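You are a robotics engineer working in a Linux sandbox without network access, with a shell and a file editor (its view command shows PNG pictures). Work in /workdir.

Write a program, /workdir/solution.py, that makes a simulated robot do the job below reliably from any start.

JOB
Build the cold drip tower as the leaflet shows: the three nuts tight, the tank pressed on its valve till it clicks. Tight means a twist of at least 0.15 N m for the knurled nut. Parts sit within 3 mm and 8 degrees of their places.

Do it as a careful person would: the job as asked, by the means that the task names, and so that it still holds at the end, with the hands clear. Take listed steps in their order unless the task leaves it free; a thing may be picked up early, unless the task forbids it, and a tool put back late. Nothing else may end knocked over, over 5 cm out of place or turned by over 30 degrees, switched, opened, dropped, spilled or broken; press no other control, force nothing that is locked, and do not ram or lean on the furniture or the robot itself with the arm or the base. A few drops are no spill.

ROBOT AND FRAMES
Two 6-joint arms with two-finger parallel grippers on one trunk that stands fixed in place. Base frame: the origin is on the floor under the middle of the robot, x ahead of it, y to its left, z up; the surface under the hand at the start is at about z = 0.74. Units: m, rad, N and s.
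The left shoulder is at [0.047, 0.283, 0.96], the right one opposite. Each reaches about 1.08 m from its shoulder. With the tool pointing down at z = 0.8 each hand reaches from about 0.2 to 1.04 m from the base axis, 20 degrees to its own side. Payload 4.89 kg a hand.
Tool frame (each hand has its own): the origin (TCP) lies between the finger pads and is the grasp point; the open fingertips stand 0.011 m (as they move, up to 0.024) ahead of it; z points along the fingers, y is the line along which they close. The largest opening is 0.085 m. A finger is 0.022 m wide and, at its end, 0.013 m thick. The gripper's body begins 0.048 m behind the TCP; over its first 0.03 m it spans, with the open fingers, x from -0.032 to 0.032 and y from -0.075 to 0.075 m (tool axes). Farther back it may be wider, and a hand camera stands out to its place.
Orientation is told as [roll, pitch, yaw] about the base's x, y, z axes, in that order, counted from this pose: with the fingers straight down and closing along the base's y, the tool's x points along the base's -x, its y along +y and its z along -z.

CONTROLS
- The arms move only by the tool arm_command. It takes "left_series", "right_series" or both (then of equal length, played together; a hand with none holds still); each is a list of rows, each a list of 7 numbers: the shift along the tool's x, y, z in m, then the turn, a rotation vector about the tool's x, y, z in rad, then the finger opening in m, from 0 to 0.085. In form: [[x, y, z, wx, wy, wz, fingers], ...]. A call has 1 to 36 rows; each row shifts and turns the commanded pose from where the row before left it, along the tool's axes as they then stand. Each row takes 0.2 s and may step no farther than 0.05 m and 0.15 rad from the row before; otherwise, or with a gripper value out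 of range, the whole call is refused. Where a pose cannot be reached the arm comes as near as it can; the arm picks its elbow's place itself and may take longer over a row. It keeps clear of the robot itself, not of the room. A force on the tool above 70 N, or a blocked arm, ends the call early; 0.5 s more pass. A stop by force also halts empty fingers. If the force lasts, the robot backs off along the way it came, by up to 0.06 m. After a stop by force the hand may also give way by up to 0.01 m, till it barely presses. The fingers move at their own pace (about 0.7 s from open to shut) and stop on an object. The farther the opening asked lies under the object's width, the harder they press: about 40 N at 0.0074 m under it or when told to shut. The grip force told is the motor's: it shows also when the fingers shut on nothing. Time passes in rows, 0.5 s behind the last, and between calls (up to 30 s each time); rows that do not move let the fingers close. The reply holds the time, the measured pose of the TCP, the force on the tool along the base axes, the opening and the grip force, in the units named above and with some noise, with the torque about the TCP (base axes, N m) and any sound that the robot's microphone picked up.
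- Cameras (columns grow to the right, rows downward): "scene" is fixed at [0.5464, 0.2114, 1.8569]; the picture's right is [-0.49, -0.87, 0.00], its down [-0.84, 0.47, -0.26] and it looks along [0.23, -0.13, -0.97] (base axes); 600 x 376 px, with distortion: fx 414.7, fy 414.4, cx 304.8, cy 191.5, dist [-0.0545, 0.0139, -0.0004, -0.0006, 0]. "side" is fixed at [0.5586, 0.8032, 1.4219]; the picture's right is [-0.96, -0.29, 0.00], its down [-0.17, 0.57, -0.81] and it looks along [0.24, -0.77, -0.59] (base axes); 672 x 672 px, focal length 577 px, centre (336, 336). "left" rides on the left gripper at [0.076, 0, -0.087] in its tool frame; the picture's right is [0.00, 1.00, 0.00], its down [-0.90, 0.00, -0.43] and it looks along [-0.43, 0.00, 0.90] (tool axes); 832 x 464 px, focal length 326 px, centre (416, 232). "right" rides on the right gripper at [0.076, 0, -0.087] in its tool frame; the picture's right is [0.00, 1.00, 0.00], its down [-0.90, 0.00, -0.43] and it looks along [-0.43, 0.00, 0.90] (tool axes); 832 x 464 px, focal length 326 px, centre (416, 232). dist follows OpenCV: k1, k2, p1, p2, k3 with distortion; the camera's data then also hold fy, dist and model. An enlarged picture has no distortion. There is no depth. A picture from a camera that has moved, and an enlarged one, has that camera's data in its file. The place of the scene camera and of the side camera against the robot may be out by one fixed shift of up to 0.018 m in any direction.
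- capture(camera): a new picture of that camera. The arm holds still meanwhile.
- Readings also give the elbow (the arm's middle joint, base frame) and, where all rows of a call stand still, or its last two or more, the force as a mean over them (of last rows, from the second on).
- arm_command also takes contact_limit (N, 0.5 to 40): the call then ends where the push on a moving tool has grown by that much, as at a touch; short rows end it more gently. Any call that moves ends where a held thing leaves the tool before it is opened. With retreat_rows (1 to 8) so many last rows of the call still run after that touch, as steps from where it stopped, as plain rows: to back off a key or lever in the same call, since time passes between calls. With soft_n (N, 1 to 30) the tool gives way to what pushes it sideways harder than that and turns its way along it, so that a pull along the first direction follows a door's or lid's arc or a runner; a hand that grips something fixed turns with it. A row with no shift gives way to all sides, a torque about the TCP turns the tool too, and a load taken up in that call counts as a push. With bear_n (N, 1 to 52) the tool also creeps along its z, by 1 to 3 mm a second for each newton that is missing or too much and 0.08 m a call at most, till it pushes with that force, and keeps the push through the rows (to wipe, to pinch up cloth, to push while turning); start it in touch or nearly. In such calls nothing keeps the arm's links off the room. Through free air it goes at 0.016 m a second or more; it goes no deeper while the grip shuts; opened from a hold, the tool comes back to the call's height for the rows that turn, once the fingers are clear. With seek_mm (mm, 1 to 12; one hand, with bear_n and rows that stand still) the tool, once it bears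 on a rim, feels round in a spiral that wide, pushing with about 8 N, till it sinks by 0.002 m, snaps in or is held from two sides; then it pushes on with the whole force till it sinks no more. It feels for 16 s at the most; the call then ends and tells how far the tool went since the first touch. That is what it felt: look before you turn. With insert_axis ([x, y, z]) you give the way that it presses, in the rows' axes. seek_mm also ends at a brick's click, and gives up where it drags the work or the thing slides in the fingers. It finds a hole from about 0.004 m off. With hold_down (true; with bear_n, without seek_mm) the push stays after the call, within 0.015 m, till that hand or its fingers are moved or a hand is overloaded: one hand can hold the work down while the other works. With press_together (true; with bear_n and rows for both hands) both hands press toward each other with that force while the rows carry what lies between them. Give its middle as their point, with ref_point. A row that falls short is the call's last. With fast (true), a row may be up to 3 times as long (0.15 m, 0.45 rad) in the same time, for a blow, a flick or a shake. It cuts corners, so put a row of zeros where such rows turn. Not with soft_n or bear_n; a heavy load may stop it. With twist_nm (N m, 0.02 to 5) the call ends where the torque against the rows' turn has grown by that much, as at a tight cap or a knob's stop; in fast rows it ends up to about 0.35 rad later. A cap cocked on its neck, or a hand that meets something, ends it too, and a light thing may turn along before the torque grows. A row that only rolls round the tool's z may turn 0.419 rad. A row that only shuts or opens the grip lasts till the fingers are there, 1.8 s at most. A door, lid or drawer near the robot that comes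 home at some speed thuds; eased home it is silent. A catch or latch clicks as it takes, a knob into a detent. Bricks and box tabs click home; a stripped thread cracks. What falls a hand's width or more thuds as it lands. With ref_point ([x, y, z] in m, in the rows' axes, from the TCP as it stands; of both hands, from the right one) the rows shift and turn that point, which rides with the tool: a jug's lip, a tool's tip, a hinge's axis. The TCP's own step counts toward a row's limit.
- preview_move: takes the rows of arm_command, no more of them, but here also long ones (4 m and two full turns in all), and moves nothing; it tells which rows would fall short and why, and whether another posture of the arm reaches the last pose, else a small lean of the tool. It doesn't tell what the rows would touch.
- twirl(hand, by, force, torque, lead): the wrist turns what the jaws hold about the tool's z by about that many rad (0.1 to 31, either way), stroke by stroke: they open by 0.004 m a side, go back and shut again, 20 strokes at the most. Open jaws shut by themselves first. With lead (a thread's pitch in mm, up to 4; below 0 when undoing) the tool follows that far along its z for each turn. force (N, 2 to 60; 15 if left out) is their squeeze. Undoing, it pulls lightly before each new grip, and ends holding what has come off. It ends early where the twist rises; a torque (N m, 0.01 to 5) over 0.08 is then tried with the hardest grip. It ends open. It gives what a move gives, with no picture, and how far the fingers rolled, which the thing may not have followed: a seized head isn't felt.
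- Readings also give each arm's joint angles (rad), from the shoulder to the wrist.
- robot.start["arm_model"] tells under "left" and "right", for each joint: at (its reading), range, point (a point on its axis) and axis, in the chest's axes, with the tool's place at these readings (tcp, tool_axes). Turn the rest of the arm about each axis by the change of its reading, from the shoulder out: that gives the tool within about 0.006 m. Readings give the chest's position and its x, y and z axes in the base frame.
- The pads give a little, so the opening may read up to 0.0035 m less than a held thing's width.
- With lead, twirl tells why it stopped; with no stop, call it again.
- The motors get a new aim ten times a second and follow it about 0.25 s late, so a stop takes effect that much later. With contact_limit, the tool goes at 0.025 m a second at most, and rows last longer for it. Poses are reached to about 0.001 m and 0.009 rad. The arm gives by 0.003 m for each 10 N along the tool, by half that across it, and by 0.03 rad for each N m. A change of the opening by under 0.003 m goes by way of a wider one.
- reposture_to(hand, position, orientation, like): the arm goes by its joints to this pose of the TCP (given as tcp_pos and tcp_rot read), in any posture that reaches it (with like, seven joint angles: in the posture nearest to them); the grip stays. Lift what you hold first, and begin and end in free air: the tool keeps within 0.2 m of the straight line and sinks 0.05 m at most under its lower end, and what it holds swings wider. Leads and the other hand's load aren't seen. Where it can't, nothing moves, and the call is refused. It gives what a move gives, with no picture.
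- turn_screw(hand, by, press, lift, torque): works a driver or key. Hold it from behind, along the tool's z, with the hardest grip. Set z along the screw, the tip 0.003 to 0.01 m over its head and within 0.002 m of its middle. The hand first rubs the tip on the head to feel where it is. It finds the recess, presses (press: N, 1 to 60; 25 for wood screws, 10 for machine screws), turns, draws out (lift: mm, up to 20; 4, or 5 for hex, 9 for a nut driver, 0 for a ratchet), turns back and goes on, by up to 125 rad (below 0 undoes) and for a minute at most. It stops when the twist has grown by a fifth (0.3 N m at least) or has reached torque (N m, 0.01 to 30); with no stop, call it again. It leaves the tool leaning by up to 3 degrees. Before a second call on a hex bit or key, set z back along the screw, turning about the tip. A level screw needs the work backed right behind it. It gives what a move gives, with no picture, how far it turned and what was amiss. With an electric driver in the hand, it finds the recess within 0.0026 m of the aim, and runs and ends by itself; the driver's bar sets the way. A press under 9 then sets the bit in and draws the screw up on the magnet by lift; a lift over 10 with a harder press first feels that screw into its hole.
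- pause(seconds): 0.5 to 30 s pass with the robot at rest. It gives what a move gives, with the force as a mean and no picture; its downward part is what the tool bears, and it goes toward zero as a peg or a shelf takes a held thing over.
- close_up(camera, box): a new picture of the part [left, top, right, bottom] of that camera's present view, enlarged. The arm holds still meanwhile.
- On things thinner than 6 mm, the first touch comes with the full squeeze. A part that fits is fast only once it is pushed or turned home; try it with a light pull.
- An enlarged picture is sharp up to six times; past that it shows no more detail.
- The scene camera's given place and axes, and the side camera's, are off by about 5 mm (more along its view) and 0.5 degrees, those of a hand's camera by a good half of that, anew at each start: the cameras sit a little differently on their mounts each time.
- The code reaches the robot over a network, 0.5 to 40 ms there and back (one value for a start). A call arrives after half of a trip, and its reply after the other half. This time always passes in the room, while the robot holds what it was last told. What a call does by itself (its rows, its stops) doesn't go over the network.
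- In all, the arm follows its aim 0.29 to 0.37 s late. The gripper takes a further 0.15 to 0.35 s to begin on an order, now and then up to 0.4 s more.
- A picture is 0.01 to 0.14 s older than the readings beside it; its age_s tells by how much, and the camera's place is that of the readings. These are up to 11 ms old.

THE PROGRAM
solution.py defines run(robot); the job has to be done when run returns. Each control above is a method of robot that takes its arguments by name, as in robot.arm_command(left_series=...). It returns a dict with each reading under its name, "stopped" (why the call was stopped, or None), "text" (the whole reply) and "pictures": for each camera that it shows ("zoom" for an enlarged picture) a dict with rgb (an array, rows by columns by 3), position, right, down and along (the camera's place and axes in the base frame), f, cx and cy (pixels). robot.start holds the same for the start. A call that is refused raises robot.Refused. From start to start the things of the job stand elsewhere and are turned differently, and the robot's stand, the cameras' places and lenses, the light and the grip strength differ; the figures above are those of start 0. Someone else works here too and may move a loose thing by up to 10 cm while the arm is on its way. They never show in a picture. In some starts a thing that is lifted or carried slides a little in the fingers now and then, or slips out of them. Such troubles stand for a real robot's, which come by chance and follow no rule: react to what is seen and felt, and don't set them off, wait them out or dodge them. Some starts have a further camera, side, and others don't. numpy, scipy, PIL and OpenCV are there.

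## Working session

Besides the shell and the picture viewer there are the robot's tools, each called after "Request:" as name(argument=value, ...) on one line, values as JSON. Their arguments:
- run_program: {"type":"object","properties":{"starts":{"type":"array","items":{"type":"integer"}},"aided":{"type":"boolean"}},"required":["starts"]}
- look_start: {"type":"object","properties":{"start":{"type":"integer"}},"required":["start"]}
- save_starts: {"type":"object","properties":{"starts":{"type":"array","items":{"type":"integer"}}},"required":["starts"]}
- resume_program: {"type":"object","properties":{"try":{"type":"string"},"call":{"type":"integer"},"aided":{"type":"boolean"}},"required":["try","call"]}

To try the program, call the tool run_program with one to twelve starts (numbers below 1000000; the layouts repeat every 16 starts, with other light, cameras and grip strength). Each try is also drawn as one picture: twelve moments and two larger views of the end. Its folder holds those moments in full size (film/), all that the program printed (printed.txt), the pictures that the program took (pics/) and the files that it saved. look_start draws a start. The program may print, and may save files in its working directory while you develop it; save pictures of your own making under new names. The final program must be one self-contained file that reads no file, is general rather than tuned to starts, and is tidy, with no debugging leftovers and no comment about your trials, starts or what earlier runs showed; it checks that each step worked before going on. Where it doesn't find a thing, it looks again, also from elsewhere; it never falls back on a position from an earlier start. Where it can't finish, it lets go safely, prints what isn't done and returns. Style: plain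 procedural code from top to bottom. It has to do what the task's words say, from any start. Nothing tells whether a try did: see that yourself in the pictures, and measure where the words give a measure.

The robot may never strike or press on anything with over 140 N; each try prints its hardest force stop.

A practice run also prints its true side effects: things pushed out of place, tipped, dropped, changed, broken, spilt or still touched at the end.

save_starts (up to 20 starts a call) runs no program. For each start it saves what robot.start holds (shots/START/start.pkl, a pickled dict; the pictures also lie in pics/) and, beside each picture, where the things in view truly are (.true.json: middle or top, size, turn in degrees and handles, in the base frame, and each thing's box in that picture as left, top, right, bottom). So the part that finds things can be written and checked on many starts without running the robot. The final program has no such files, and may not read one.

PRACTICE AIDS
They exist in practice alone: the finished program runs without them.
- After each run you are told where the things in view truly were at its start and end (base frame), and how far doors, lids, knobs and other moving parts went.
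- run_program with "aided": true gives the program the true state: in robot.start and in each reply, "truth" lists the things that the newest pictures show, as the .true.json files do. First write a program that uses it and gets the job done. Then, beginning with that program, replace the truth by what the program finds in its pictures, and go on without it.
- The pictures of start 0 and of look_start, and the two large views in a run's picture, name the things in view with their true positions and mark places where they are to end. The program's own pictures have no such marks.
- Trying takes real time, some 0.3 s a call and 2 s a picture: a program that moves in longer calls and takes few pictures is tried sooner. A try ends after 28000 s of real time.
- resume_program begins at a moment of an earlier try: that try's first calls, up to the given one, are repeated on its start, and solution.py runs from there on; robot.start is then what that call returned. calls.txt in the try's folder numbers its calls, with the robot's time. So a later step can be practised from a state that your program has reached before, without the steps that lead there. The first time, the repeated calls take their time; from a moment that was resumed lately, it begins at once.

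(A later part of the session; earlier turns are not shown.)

```bash
cd /workdir; ls dev; wc -l dev/p*.py; cat dev/p0_head.py dev/p1_shapes.py
```

```text
cal.pkl
cal.py
cal2.pkl
e1.py
e10.py
e11.py
e12.py
e13.py
e2.py
e3.py
e4.py
e5.py
e6.py
e7.py
e8.py
e9.py
lib0.py
lib1.py
lib2.py
meas.py
meas2.py
mont.py
p0_head.py
p1_shapes.py
p2_fit.py
p3_arm.py
p4_look.py
p4b_find.py
p5_grasp.py
showlog.sh
sl.sh
t1.py
t10.py
t11.py
t12.py
t13.py
t14.py
t15.py
t2.py
t3.py
t4.py
t5.py
t6.py
t7.py
t8.py
t9.py
tools.py
util.py
   63 dev/p0_head.py
  103 dev/p1_shapes.py
  163 dev/p2_fit.py
  239 dev/p3_arm.py
   79 dev/p4_look.py
  128 dev/p4b_find.py
  102 dev/p5_grasp.py
  877 total
"""Builds the cold drip tower in the order of its leaflet, with both arms and both hand cameras."""
from types import SimpleNamespace

import cv2
import numpy as np
from scipy import ndimage
from scipy.spatial.distance import cdist
from scipy.spatial.transform import Rotation

MM = 0.001
EYE = np.eye(3)
UP = EYE[2]
TABLE = 0.74
SIDE = {'left': 1, 'right': -1}
OTHER = {'left': 'right', 'right': 'left'}


# ---------------------------------------------------------------- poses: (position, rotation matrix)

def turn(vector):
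    return Rotation.from_rotvec(vector).as_matrix()


def turn_of(matrix):
    return Rotation.from_matrix(matrix).as_rotvec()


def unit(v):
    return v / np.maximum(np.linalg.norm(v, axis=-1, keepdims=True), 1e-12)


def upright(x, y, z, yaw=0.0):
    return np.array([x, y, z], float), turn(UP * yaw)


def chain(a, b):
    return a[0] + a[1] @ b[0], a[1] @ b[1]


def inverse(a):
    return -a[1].T @ a[0], a[1].T


def shifted(pose, by):
    return pose[0] + by, pose[1]


def placed(pose, points):
    return np.asarray(points) @ pose[1].T + pose[0]


def yaw_of(pose):
    return np.arctan2(pose[1][1, 0], pose[1][0, 0])


def lean_of(pose):
    return np.arccos(np.clip(pose[1][2, 2], -1, 1))


def wrap(angle, period=2 * np.pi):
    return (angle + period / 2) % period - period / 2


# ---------------------------------------------------------------- the parts, as stacks of prisms (sizes in mm)

SOLID, GLASS, HOLE = 0, 1, 2


def slab(half_x, half_y, corner, z0, z1, at=(0, 0), kind=SOLID):
    return (kind,) + tuple(v * MM for v in (at[0], at[1], half_x, half_y, corner, z0, z1))


def disc(radius, z0, z1, at=(0, 0), kind=SOLID):
    return slab(radius, radius, radius, z0, z1, at, kind)


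POSTS = [(0, 56.1), (-52.2, -20), (52.2, -20)]
SHAPES = {
    'base': [slab(75, 67.5, 14, 2, 20, (0, 15.5)), disc(35.1, 20, 26.2), disc(30.9, 20, 26.2, kind=HOLE)]
    + [slab(4.9, 4.9, 0.3, 20, 32.6, at) for at in POSTS] + [slab(3.5, 3.5, 0.3, 34, 34, at) for at in POSTS],
    'carafe': [disc(29, 0, 76, kind=GLASS), disc(26, 76, 76, kind=HOLE), disc(29.1, 52, 68), disc(28.5, 52, 68, kind=HOLE)],
    'dark leg': [disc(10, 0, 100), slab(5, 5, 0.3, 100, 122.6), slab(3.7, 3.7, 0.3, 124, 124)],
    'dark deck': [slab(69, 56, 11, 0, 10, (0, 17.1)), disc(23.55, 0, 10, kind=HOLE)]
    + [slab(5.5, 5.5, 0.2, 0, 10, at, HOLE) for at in POSTS],
    'cup': [disc(22.9, 0.5, 66, kind=GLASS), disc(20.2, 66, 66, kind=HOLE), disc(28, 24.3, 29.3), disc(22.9, 24.3, 29.3, kind=HOLE)],
    'sieve': [disc(18.8, 0, 3.1), disc(2, 3.1, 41.7), disc(6, 41.7, 53.5)],
    'plate': [disc(18.8, 0, 5.6), disc(24.6, 5.6, 8.4), disc(6.9, 8.4, 22.2)],
    'pale leg': [disc(10, 0, 85), disc(2.9, 85, 105.5), disc(2, 107, 107)],
    'pale deck': [slab(69, 56, 11, 0, 10, (0, 17.1)), disc(8.3, 0, 10, kind=HOLE)]
    + [disc(3.8, 0, 10, at, HOLE) for at in POSTS],
    'nut': [disc(8.3, 0, 5.8), disc(12, 5.8, 16), disc(3.6, 16, 16, kind=HOLE)],
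    'valve': [disc(2, 0, 0), disc(7.7, 5, 20.4), disc(15.9, 20.4, 31.8), disc(6.9, 31.8, 41.4)],
    'tank': [disc(18.1, 0, 10.5), disc(29, 10.5, 76.5, kind=GLASS), disc(26.5, 76.5, 76.5, kind=HOLE)],
    'lid': [disc(24, 0, 5.8), disc(29.7, 5.8, 8.7), disc(6.9, 8.7, 22.5)],
}


def prism_distance(prism, points):
    """Signed distance from points to one prism, in the frame of its part."""
    _, x, y, half_x, half_y, corner, z0, z1 = prism
    dx = np.abs(points[..., 0] - x) - (half_x - corner)
    dy = np.abs(points[..., 1] - y) - (half_y - corner)
    side = np.hypot(np.maximum(dx, 0), np.maximum(dy, 0)) + np.minimum(np.maximum(dx, dy), 0) - corner
    end = np.maximum(z0 - points[..., 2], points[..., 2] - z1)
    return np.hypot(np.maximum(side, 0), np.maximum(end, 0)) + np.minimum(np.maximum(side, end), 0)


def perimeter(prism):
    _, x, y, half_x, half_y, corner, _, _ = prism
    angle = (np.arange(97) + 0.5) * np.pi / 48
    way = np.stack([np.cos(angle), np.sin(angle)], 1)
    return np.sign(way) * [half_x - corner, half_y - corner] + corner * way + [x, y]


def outline(prism):
    """Evenly spaced points round a prism, and the tangents there."""
    line = perimeter(prism)
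    along = np.concatenate([[0], np.cumsum(np.linalg.norm(np.diff(line, axis=0), axis=1))])
    count = int(along[-1] / np.clip(along[-1] / 60, 1.5 * MM, 4 * MM))
    at = (np.arange(count) + 0.5) * along[-1] / count
    ahead, behind = (np.stack([np.interp(at + step, along, line[:, k]) for k in (0, 1)], 1) for step in (0.3 * MM, -0.3 * MM))
    return (ahead + behind) / 2, unit(ahead - behind)


def model_edges(shape, eye):
    """Points and tangents on the rims of a shape and on its side outlines as seen from the eye."""
    points, tangents = [], []
    for prism in shape:
        kind, x, y, _, _, _, z0, z1 = prism
        rim, way = outline(prism)
        for z in {z0, z1}:
            points.append(np.column_stack([rim, np.full(len(rim), z)]))
            tangents.append(np.column_stack([way, np.zeros(len(rim))]))
        if kind != HOLE and z1 - z0 > 3 * MM and prism_distance(prism, np.array([eye[0], eye[1], z0 + MM])) > 5 * MM:
            line = perimeter(prism)
            bearing = wrap(np.arctan2(line[:, 1] - eye[1], line[:, 0] - eye[0]) - np.arctan2(y - eye[1], x - eye[0]))
            heights = np.arange(z0 + MM, z1 - 0.5 * MM, np.clip((z1 - z0) / 12, MM, 3 * MM))
            for corner in line[[bearing.argmin(), bearing.argmax()]]:
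                points.append(np.column_stack([np.tile(corner, (len(heights), 1)), heights]))
                tangents.append(np.tile(UP, (len(heights), 1)))
    return np.vstack(points), np.vstack(tangents)


RAY_STEPS = (np.concatenate([np.arange(0.8, 12, 1.0), np.arange(12, 40, 2.0), np.arange(40, 330, 5.0)]) * MM).astype(np.float32)


def hidden(points, eye, shape, pose):
    """Which of the points the shape hides from the eye."""
    points, eye = placed(inverse(pose), points), placed(inverse(pose), eye)
    rays = unit(eye - points)
    size = max(np.hypot(np.hypot(p[1], p[2]) + np.hypot(p[3], p[4]), max(abs(p[6]), abs(p[7]))) for p in shape)
    near = np.linalg.norm(np.cross(points, rays), axis=1) < size
    result = np.zeros(len(points), bool)
    if near.any():
        steps = RAY_STEPS[RAY_STEPS < min(np.linalg.norm(eye - points[0]) - 15 * MM, np.linalg.norm(points, axis=1).max() + size)]
        samples = points[near, None].astype(np.float32) + rays[near, None].astype(np.float32) * steps[:, None]
        inside = np.zeros(samples.shape[:2], bool)
        for prism in shape:
            if prism[0] == SOLID:
                inside |= prism_distance(prism, samples) < -0.1 * MM
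            elif prism[0] == HOLE:
                inside &= prism_distance(prism, samples) > 0.1 * MM
        result[near] = inside.any(1)
    return result
```

```bash
cd /workdir; cat dev/p2_fit.py dev/p3_arm.py
```

```text
# ---------------------------------------------------------------- fitting a shape to the edges in pictures

PROFILE = np.linspace(-1, 1, 61)
FLAT = np.array([1, 1, 0, 0, 0, 1])


def camera_of(picture):
    """The pose of the camera that took a picture, corrected for how it sits on its mount."""
    error = picture['mount']
    return chain(picture['pose'], (error[:3], turn(error[3:])))


def project(picture, points):
    local = placed(inverse(camera_of(picture)), points)
    pixels = local[..., :2] / np.maximum(local[..., 2:], 1e-3) * picture['f'] + [picture['cx'] - 0.5, picture['cy'] - 0.5]
    return pixels.astype(np.float32)


def in_view(picture, points, blockers):
    height, width = picture['image'].shape[:2]
    pixels = project(picture, points)
    seen = ((pixels > 4) & (pixels < [width - 5, height - 5])).all(1)
    for shape, pose in blockers:
        if seen.any():
            seen[seen] = ~hidden(points[seen], camera_of(picture)[0], shape, pose)
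    return seen


def sample(image, pixels):
    return cv2.remap(image, pixels[..., 0], pixels[..., 1], cv2.INTER_LINEAR, borderMode=cv2.BORDER_REPLICATE)


def visible_edges(picture, shape, pose, others):
    """The shape's edge points that this picture shows, with their tangents, in the shape's frame."""
    eye = camera_of(picture)[0]
    points, tangents = model_edges(shape, placed(inverse(pose), eye))
    seen = in_view(picture, placed(pose, points), [(shape, pose)] + list(others) + picture['hands'])
    seen &= np.linalg.norm(np.cross(unit(placed(pose, points) - eye), tangents @ pose[1].T), axis=1) > 0.2
    return points[seen], tangents[seen]


def edge_profiles(picture, edges, pose, span):
    """For each edge point: its place, its normal across the view, and the edge strength along that normal."""
    points, tangents = placed(pose, edges[0]), edges[1] @ pose[1].T
    rays = points - camera_of(picture)[0]
    normals = unit(np.cross(rays, tangents))
    pixel = np.linalg.norm(rays, axis=1).mean() / picture['f']
    centre = project(picture, points)
    across = (project(picture, points + normals * MM) - centre)[:, None] / MM
    along = unit(project(picture, points + tangents * MM) - centre)[:, None]
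    line = centre[:, None] + across * (PROFILE * span).astype(np.float32)[:, None]
    half = across * np.float32(max(0.8 * pixel, span / 40))
    stride = np.float32(np.clip(0.5 * MM / pixel, 0.8, 2))
    one, two = (sum(sample(picture['image'], line + sign * half + along * (k * stride)) for k in (-1, 0, 1)) / 3 + 10
                for sign in (1, -1))
    change = (one - two) / ndimage.uniform_filter1d(one + two, 1 + 2 * int(200 * pixel / span), axis=1)
    grey = change.mean(2)
    strength = np.sqrt(grey ** 2 + 4 * ((change - grey[..., None]) ** 2).sum(2))
    return points, normals, strength / (strength + 0.06)


def edge_offsets(strength, span, width):
    """The offset of the best edge near each model point, and how much it counts."""
    peak = (strength[:, 1:-1] >= strength[:, :-2]) & (strength[:, 1:-1] > strength[:, 2:])
    worth = peak * np.maximum(strength[:, 1:-1] - 0.2, 0) * np.exp(-0.5 * (PROFILE[1:-1] * span / width) ** 2)
    best, rows = worth.argmax(1) + 1, np.arange(len(strength))
    before, at, after = (strength[rows, best + k] for k in (-1, 0, 1))
    part = np.clip(0.5 * (before - after) / np.minimum(before - 2 * at + after, -1e-6), -1, 1)
    return (PROFILE[best] + part * (PROFILE[1] - PROFILE[0])) * span, worth.max(1)


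def pixel_size(picture, point):
    return np.linalg.norm(point - picture['pose'][0]) / picture['f']


def fit(pictures, shape, pose, spread, others=(), axes=EYE, pivot=None):
    """Moves a shape onto its edges in the pictures.

    spread gives how far it may be off: three shifts and three turns along the given axes, the turns about the pivot.
    The result holds the pose, the share of the edge points that found an edge (quality), and the edges found (marks).
    """
    random = np.random.default_rng(0)
    pivot = pose[0] if pivot is None else pivot
    spread = np.asarray(spread, float)
    basis = (np.kron(np.eye(2), axes) * spread)[:, spread > 0]
    state = np.zeros(basis.shape[1])

    def moved():
        step = basis @ state
        return pivot + step[:3] + turn(step[3:]) @ (pose[0] - pivot), turn(step[3:]) @ pose[1]

    def measure(span):
        parts = [edge_profiles(picture, edges, moved(), span) for picture, edges in views]
        points, normals, strength = (np.concatenate(column) for column in zip(*parts))
        return points, normals, np.hstack([normals, np.cross(points - pivot - basis[:3] @ state, normals)]) @ basis, strength

    def find_views():
        found = [(picture, visible_edges(picture, shape, moved(), others)) for picture in pictures]
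        return [view for view in found if len(view[1][0]) > 8]

    views = find_views()
    if not views:
        return SimpleNamespace(pose=pose, quality=0.0, marks=[])
    fine = max(1.5 * np.mean([pixel_size(picture, pose[0]) for picture, _ in views]), 0.3 * MM)
    doubt, scale = np.percentile(np.linalg.norm(measure(fine)[2], axis=1), 90), 1.0
    while doubt * scale > 0.7 * fine:
        span = 2.5 * doubt * scale + 2 * fine
        _, _, slopes, strength = measure(span)
        strength = strength - ndimage.uniform_filter1d(strength, 21, axis=1)
        rows = np.arange(0, len(slopes), 1 + len(slopes) // 500)[:, None]
        slopes = (slopes[rows[:, 0]] * 30 / span).astype(np.float32)
        trials = random.normal(size=(500 * min(len(state) - 1, 3) + 300, len(state))) * scale
        for blur in (2.5, 1.8, 1.2, 0.8):
            smooth = ndimage.gaussian_filter1d(strength, blur, axis=1)
            index = np.clip((slopes @ trials.T.astype(np.float32) + 30.5).astype(np.int32), 0, 60)
            score = smooth[rows, index].mean(0) - 0.002 * ((state + trials) ** 2).sum(1)
            elite = trials[np.argsort(-score)[:20]]
            trials = np.vstack([elite, np.repeat(elite, 15, 0) + random.normal(size=(300, len(state))) * scale * blur / 10])
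        state = state + elite[0]
        scale *= 0.35
    views = find_views() or views
    for width in (1.5 * fine, fine, 0.7 * fine, 0.7 * fine):
        points, normals, slopes, strength = measure(3 * fine)
        offsets, weights = edge_offsets(strength, 3 * fine, width)
        weighted = slopes.T * weights / fine ** 2
        state = state + np.linalg.solve(weighted @ slopes + np.eye(len(state)), weighted @ offsets - state)
    marks, first = [], 0
    for picture, (own_points, tangents) in views:
        part, camera = slice(first, first + len(tangents)), inverse(camera_of(picture))
        planes = unit(np.cross(placed(camera, points[part] + normals[part] * offsets[part, None]), tangents @ (camera[1] @ moved()[1]).T))
        marks.append((picture, own_points, planes, weights[part]))
        first += len(tangents)
    return SimpleNamespace(pose=moved(), quality=((weights > 0.05) & (np.abs(offsets) < 0.7 * fine)).mean(), marks=marks)


def adjust(fits, spreads, mount_spread):
    """Makes the fits of several things agree in all pictures, by small moves of the things and of both cameras' mounts.

    The fits get their new poses. Returns each mount's correction.
    """
    spread = np.concatenate([mount_spread, mount_spread] + list(spreads)) + 1e-7
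    state = np.zeros(len(spread))
    for loose in (30, 10, 4, 2, 1, 1):
        matrix, vector = np.diag(spread ** -2.0), -state / spread ** 2
        for k, found in enumerate(fits):
            step = state[12 + 6 * k:18 + 6 * k]
            for picture, own_points, planes, weights in found.marks:
                first = 6 * (picture['hand'] == 'right')
                camera = camera_of(dict(picture, mount=picture['mount'] + state[first:first + 6]))
                arms = own_points @ (turn(step[3:]) @ found.pose[1]).T
                local, normals = placed(inverse(camera), arms + found.pose[0] + step[:3]), planes @ camera[1].T
                slopes = np.hstack([-planes, -np.cross(local, planes), normals, np.cross(arms, normals)])
                errors, pixel = (local * planes).sum(1), pixel_size(picture, found.pose[0])
                trust = weights / (1 + (errors / (loose * pixel)) ** 2) / (1 + weights.sum() / 30) / (pixel ** 2 / 4 + (0.15 * MM) ** 2)
                index = np.r_[first:first + 6, 12 + 6 * k:18 + 6 * k]
                matrix[np.ix_(index, index)] += slopes.T * trust @ slopes
                vector[index] -= slopes.T @ (trust * errors)
        state += np.linalg.solve(matrix, vector)
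    for found, step in zip(fits, state[12:].reshape(-1, 6)):
        found.pose = found.pose[0] + step[:3], turn(step[3:]) @ found.pose[1]
    return {'left': state[:6], 'right': state[6:12]}


# ---------------------------------------------------------------- reach and clearance

FINGERS_DOWN = np.diag([-1.0, 1.0, -1.0])
CAMERA = np.array([0.0767, 0, -0.0863]), Rotation.from_matrix([[0, -0.9027, -0.4304], [1, 0, 0], [0, -0.4304, 0.9027]]).as_matrix()
OPEN = 0.085
UPPER_ARM, FOREARM, LONGEST = 0.425, 0.392, 0.803


def fingertip(gap):
    """How far the fingertips stand ahead of the TCP at this opening."""
    return np.sqrt(0.05715 ** 2 - (gap / 2 - 0.0059) ** 2) - 0.033


def hand_balls(gap):
    """Balls (x, y, z, radius) in the tool frame that fill the gripper and its camera."""
    y, z = gap / 2 / MM, fingertip(gap) / MM
    half = [(x, y + 3.5, z - back, 4) for x in (-8, 0, 8) for back in (3, 10, 18, 26, 34)]
    half += [(x, y + 8.5, z - back, 5) for x in (-5, 5) for back in (12, 22, 32)]
    half += [(0, y + 8, z - 47, 14), (0, y + 24, z - 50, 12), (0, y / 2 + 10, z / 2 - 62, 18), (0, 12, -65, 19), (0, 28, -88, 21)]
    half += [(x, 68, -back, 9) for x in (-7, 7) for back in (41, 55, 70, 85)]
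    body = [(82, 0, -98, 23), (50, 0, -117, 13), (-44, 0, -101, 27)] + [(0, 0, -back, 41) for back in (128, 165, 205, 242, 268)]
    return np.array(half + [(x, -y, z, r) for x, y, z, r in half] + body) * MM


def shape_balls(shape):
    """Small balls spread over a shape."""
    points = []
    for prism in shape:
        kind, x, y, half_x, _, _, z0, z1 = prism
        if kind != HOLE:
            rim = outline(prism)[0]
            rim = rim[::len(rim) // int(np.clip(half_x / 0.003, 4, 22))]
            rim = np.vstack([rim, (rim[::2] + [x, y]) / 2, [[x, y]]]) if half_x > 0.03 else rim
            points += [np.column_stack([rim, np.full(len(rim), z)]) for z in np.linspace(z0, z1, 2 + int((z1 - z0) / 0.03))]
    points = np.vstack(points)
    return np.column_stack([points, np.zeros(len(points))])


def arm_axes(hand, tips, ways):
    """For TCP places and tool directions: the shoulder, the wrist, the normal of the arm's plane, and the wrist's middle link."""
    shoulder = np.array([0.06, 0.42 * SIDE[hand], 0.96])
    wrist = tips - 0.242 * ways
    out = wrist - shoulder
    bearing = np.arctan2(out[:, 1], out[:, 0]) + SIDE[hand] * np.arcsin(np.minimum(0.134 / np.hypot(out[:, 0], out[:, 1]), 1))
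    across = np.column_stack([-np.sin(bearing), np.cos(bearing), np.zeros(len(out))])
    return shoulder, wrist, across, unit(np.cross(ways, across))


def postures_of(hand, poses):
    """Poses as rows of place, tool direction and roll of the last joint; such rows can be blended."""
    tips, frames = np.array([p for p, _ in poses]), np.array([r for _, r in poses])
    link = arm_axes(hand, tips, frames[:, :, 2])[3]
    roll = np.arctan2((link * frames[:, :, 1]).sum(1), -(link * frames[:, :, 0]).sum(1))
    return np.column_stack([tips, frames[:, :, 2], roll])


def frames_of(hand, postures):
    ways, roll = unit(postures[:, 3:6]), postures[:, 6:]
    link = arm_axes(hand, postures[:, :3], ways)[3]
    x = -np.cos(roll) * link - np.sin(roll) * np.cross(ways, link)
    return np.stack([x, np.cross(ways, x), ways], 2)


def body_balls(hand, postures, balls):
    """Centres and radii of the balls of hand and arm in each posture, and how far within reach each posture is."""
    frames = frames_of(hand, postures)
    shoulder, wrist, across, link = arm_axes(hand, postures[:, :3], frames[:, :, 2])
    outward, bend = across * SIDE[hand], wrist - 0.1 * link
    end = bend + 0.134 * outward
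    length = np.linalg.norm(end - shoulder, axis=1, keepdims=True)
    cosine = np.clip((UPPER_ARM ** 2 + length ** 2 - FOREARM ** 2) / (2 * UPPER_ARM * length), -1, 1)
    elbow = shoulder + UPPER_ARM * (cosine * (end - shoulder) + np.sqrt(1 - cosine ** 2) * np.cross(end - shoulder, across)) / length
    arm = [wrist - 0.05 * link, bend, bend - 0.025 * link, bend + 0.05 * outward, bend + 0.1 * outward, end + 0.025 * outward]
    arm += [end + (elbow - end) * k / 7 for k in range(8)] + [elbow - 0.138 * outward]
    centres = np.concatenate([postures[:, None, :3] + balls[:, :3] @ frames.transpose(0, 2, 1), np.stack(arm, 1)], 1)
    radii = np.concatenate([balls[:, 3], [0.045, 0.047, 0.053, 0.056, 0.06, 0.06] + [0.07] * 9])
    spare = np.min([LONGEST - length[:, 0], length[:, 0] - 0.3, 0.2 * (2.9 - np.abs(postures[:, 6])),
                    0.2 * (0.9 - np.abs((frames[:, :, 2] * across).sum(1)))], 0)
    return centres, radii, spare


def room_distance(job, points, skip=()):
    """The distance from points to the table, the wall, the leaflet and all known things but those to skip."""
    x, y, z = np.moveaxis(points, -1, 0)
    distance = np.minimum(np.maximum(z - TABLE, 0.57 - x), 1.24 - x)
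    distance = np.minimum(distance, np.maximum(0.85 * (1.03 - x) + 0.52 * (z - TABLE), 0.05 - y))
    for thing in job.things:
        if thing.pose is not None and not thing.hand and all(thing is not other for other in skip):
            local = placed(inverse(thing.pose), points)
            near = prism_distance(bounds(thing.shape), local) < np.minimum(distance, 0.11)
            if near.any():
                own = np.min([prism_distance(prism, local[near]) for prism in thing.shape if prism[0] != HOLE], 0)
                distance[near] = np.minimum(distance[near], own)
    return distance


def bounds(shape):
    return (SOLID, 0, 0, max(abs(p[1]) + p[3] for p in shape), max(abs(p[2]) + p[4] for p in shape), 0,
            min(p[6] for p in shape), max(p[7] for p in shape))


def loaded_balls(job, hand):
    """The balls of a hand as it is now, with what it holds."""
    balls = [hand_balls(job.reply[hand + '_finger_gap'])]
    for thing in job.things:
        if thing.hand == hand:
            load = shape_balls(thing.shape)
            balls.append(np.column_stack([placed(thing.grasp, load[:, :3]), load[:, 3]]))
    return np.vstack(balls)


def arm_now(job, hand):
    centres, radii, _ = body_balls(hand, postures_of(hand, [job.aim[hand]]), loaded_balls(job, hand))
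    return centres[0], radii


def clearance(job, hand, postures, balls, skip=(), other=None):
    """For each posture: the room left round hand and arm, and the reach to spare. other holds the other arm's balls."""
    centres, radii, spare = body_balls(hand, postures, balls)
    room = np.full(len(postures), -1.0)
    good = spare > -0.01
    if good.any():
        room[good] = (room_distance(job, centres[good], skip) - radii).min(1)
    if good.any() and other is not None:
        mine, theirs = radii > 0.008, other[1] > 0.008
        apart = cdist(centres[good][:, mine].reshape(-1, 3), other[0][theirs]) - other[1][theirs]
        room[good] = np.minimum(room[good], (apart.min(1).reshape(good.sum(), -1) - radii[mine]).min(1) - 0.03)
    return room, spare


def blend(corners, stride=0.02):
    """Postures at even steps along the straight pieces between corner postures."""
    pieces = [corners[:1]]
    for a, b in zip(corners, corners[1:]):
        pieces.append(np.linspace(a, b, 2 + int(travel_length(b - a) / stride))[1:])
    return np.vstack(pieces)


def travel_length(step):
    return np.maximum(np.linalg.norm(step[..., :3], axis=-1), 0.4 * np.linalg.norm(step[..., 3:], axis=-1))


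def find_path(job, hand, goal):
    """The corner postures of a short way to the goal that stays within reach and well clear of everything, or None."""
    random = np.random.default_rng(0)
    ends, balls, other = postures_of(hand, [job.aim[hand], goal]), loaded_balls(job, hand), arm_now(job, OTHER[hand])
    end_room, end_spare = clearance(job, hand, ends, balls, other=other)
    if end_room[1] < -MM:
        return None
    for margin, size in ((0.035, 0.1), (0.03, 0.2), (0.02, 0.3), (0.012, 0.35)):
        paths = np.tile(ends[[0, 0, 1, 1]], (120, 1, 1))
        vias = paths[1:, 1:3]
        vias += (vias[:, ::-1] - vias) * random.random((119, 2, 1)) ** 3 * 0.5
        vias[..., :3] += size * random.random((119, 2, 1)) * random.uniform([-1.2, -0.5, -0.1], [0.1, 0.5, 1], (119, 2, 3))
        vias[..., 3] += 2 * size * random.random((119, 2)) ** 2
        vias[..., 3:6] = unit(vias[..., 3:6])
        for corners in paths[np.argsort(travel_length(np.diff(paths, axis=1)).sum(1))]:
            postures = blend(corners)
            away = np.linalg.norm(postures[:, None, :3] - ends[:, :3], axis=2)
            needed = np.minimum(margin, (end_room - MM + 0.25 * np.maximum(away - 0.02, 0)).min(1))
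            if (body_balls(hand, postures, balls[:1])[2] >= min(0, end_spare.min() - MM)).all():
                if (clearance(job, hand, postures, balls, other=other)[0] >= needed).all():
                    return corners
    return None


# ---------------------------------------------------------------- moving the arms

def tool_pose(job, hand):
    """The measured pose of a TCP."""
    return np.array(job.reply[hand + '_tcp_pos']), Rotation.from_euler('xyz', job.reply[hand + '_tcp_rot']).as_matrix() @ FINGERS_DOWN


def take_reply(job, hand, reply, resync=False):
    """Keeps the readings; after a call that didn't run as given, the commanded pose is the measured one."""
    job.reply = reply
    now = tool_pose(job, hand)
    astray = np.linalg.norm(now[0] - job.aim[hand][0]) > 0.008 or np.linalg.norm(turn_of(now[1].T @ job.aim[hand][1])) > 0.03
    if resync or astray or reply['stopped'] or 'short by' in reply['text']:
        job.aim[hand] = now
    for thing in job.things:
        if thing.hand == hand:
            thing.pose = chain(now, thing.grasp)


def follow(job, hand, poses, rest=0, **options):
    """Runs through the poses, one a row, and then rests for some rows. Returns why it was stopped, or None."""
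    poses = list(poses) + [poses[-1]] * rest
    for first in range(0, len(poses), 36):
        rows = []
        for pose in poses[first:first + 36]:
            shift, rotation = chain(inverse(job.aim[hand]), pose)
            rows.append([float(v) for v in (*shift, *turn_of(rotation), job.gap[hand])])
            job.aim[hand] = pose
        take_reply(job, hand, job.robot.arm_command(**{hand + '_series': rows}, **options))
        if job.reply['stopped'] or job.aim[hand] is not pose:
            return job.reply['stopped'] or 'the arm fell short'
    return None


def straight(job, hand, goal, stride=0.02, **options):
    """Moves the TCP to a pose on a straight line."""
    start = job.aim[hand]
    shift, spin = goal[0] - start[0], turn_of(start[1].T @ goal[1])
    count = 1 + int(max(np.linalg.norm(shift) / stride, np.linalg.norm(spin) / min(10 * stride, 0.14)))
    return follow(job, hand, [(start[0] + shift * k, start[1] @ turn(spin * k)) for k in np.arange(1, count + 1) / count], **options)


def travel(job, hand, goal, rest=2):
    """Moves the TCP to a pose round all that is in the way. Tells whether it got there."""
    corners = find_path(job, hand, goal)
    if corners is None:
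        return False
    postures = blend(corners, 0.03 if any(thing.hand == hand for thing in job.things) else 0.045)
    poses = list(zip(postures[:, :3], frames_of(hand, postures)))
    rows = []
    for a, b in zip(poses, poses[1:]):
        spin = turn_of(a[1].T @ b[1])
        count = 1 + int(np.linalg.norm(spin) / 0.145)
        rows += [(a[0] + (b[0] - a[0]) * k, a[1] @ turn(spin * k)) for k in np.arange(1, count + 1) / count]
    return follow(job, hand, rows, rest) is None


def settle(job, hand, goal, point=np.zeros(3), tolerance=0.35 * MM):
    """Corrects the arm's small errors till a point of the tool frame is where the goal pose has it."""
    for _ in range(5):
        error = placed(goal, point) - placed(tool_pose(job, hand), point)
        if np.linalg.norm(error * [1, 1, 0.4]) < tolerance:
            return
        straight(job, hand, shifted(job.aim[hand], 0.75 * error), rest=1)


def grip(job, hand, gap):
    """Sets the opening and returns what it then reads."""
    job.gap[hand] = float(np.clip(gap, 0, OPEN))
    follow(job, hand, [job.aim[hand]])
    return job.reply[hand + '_finger_gap']
```

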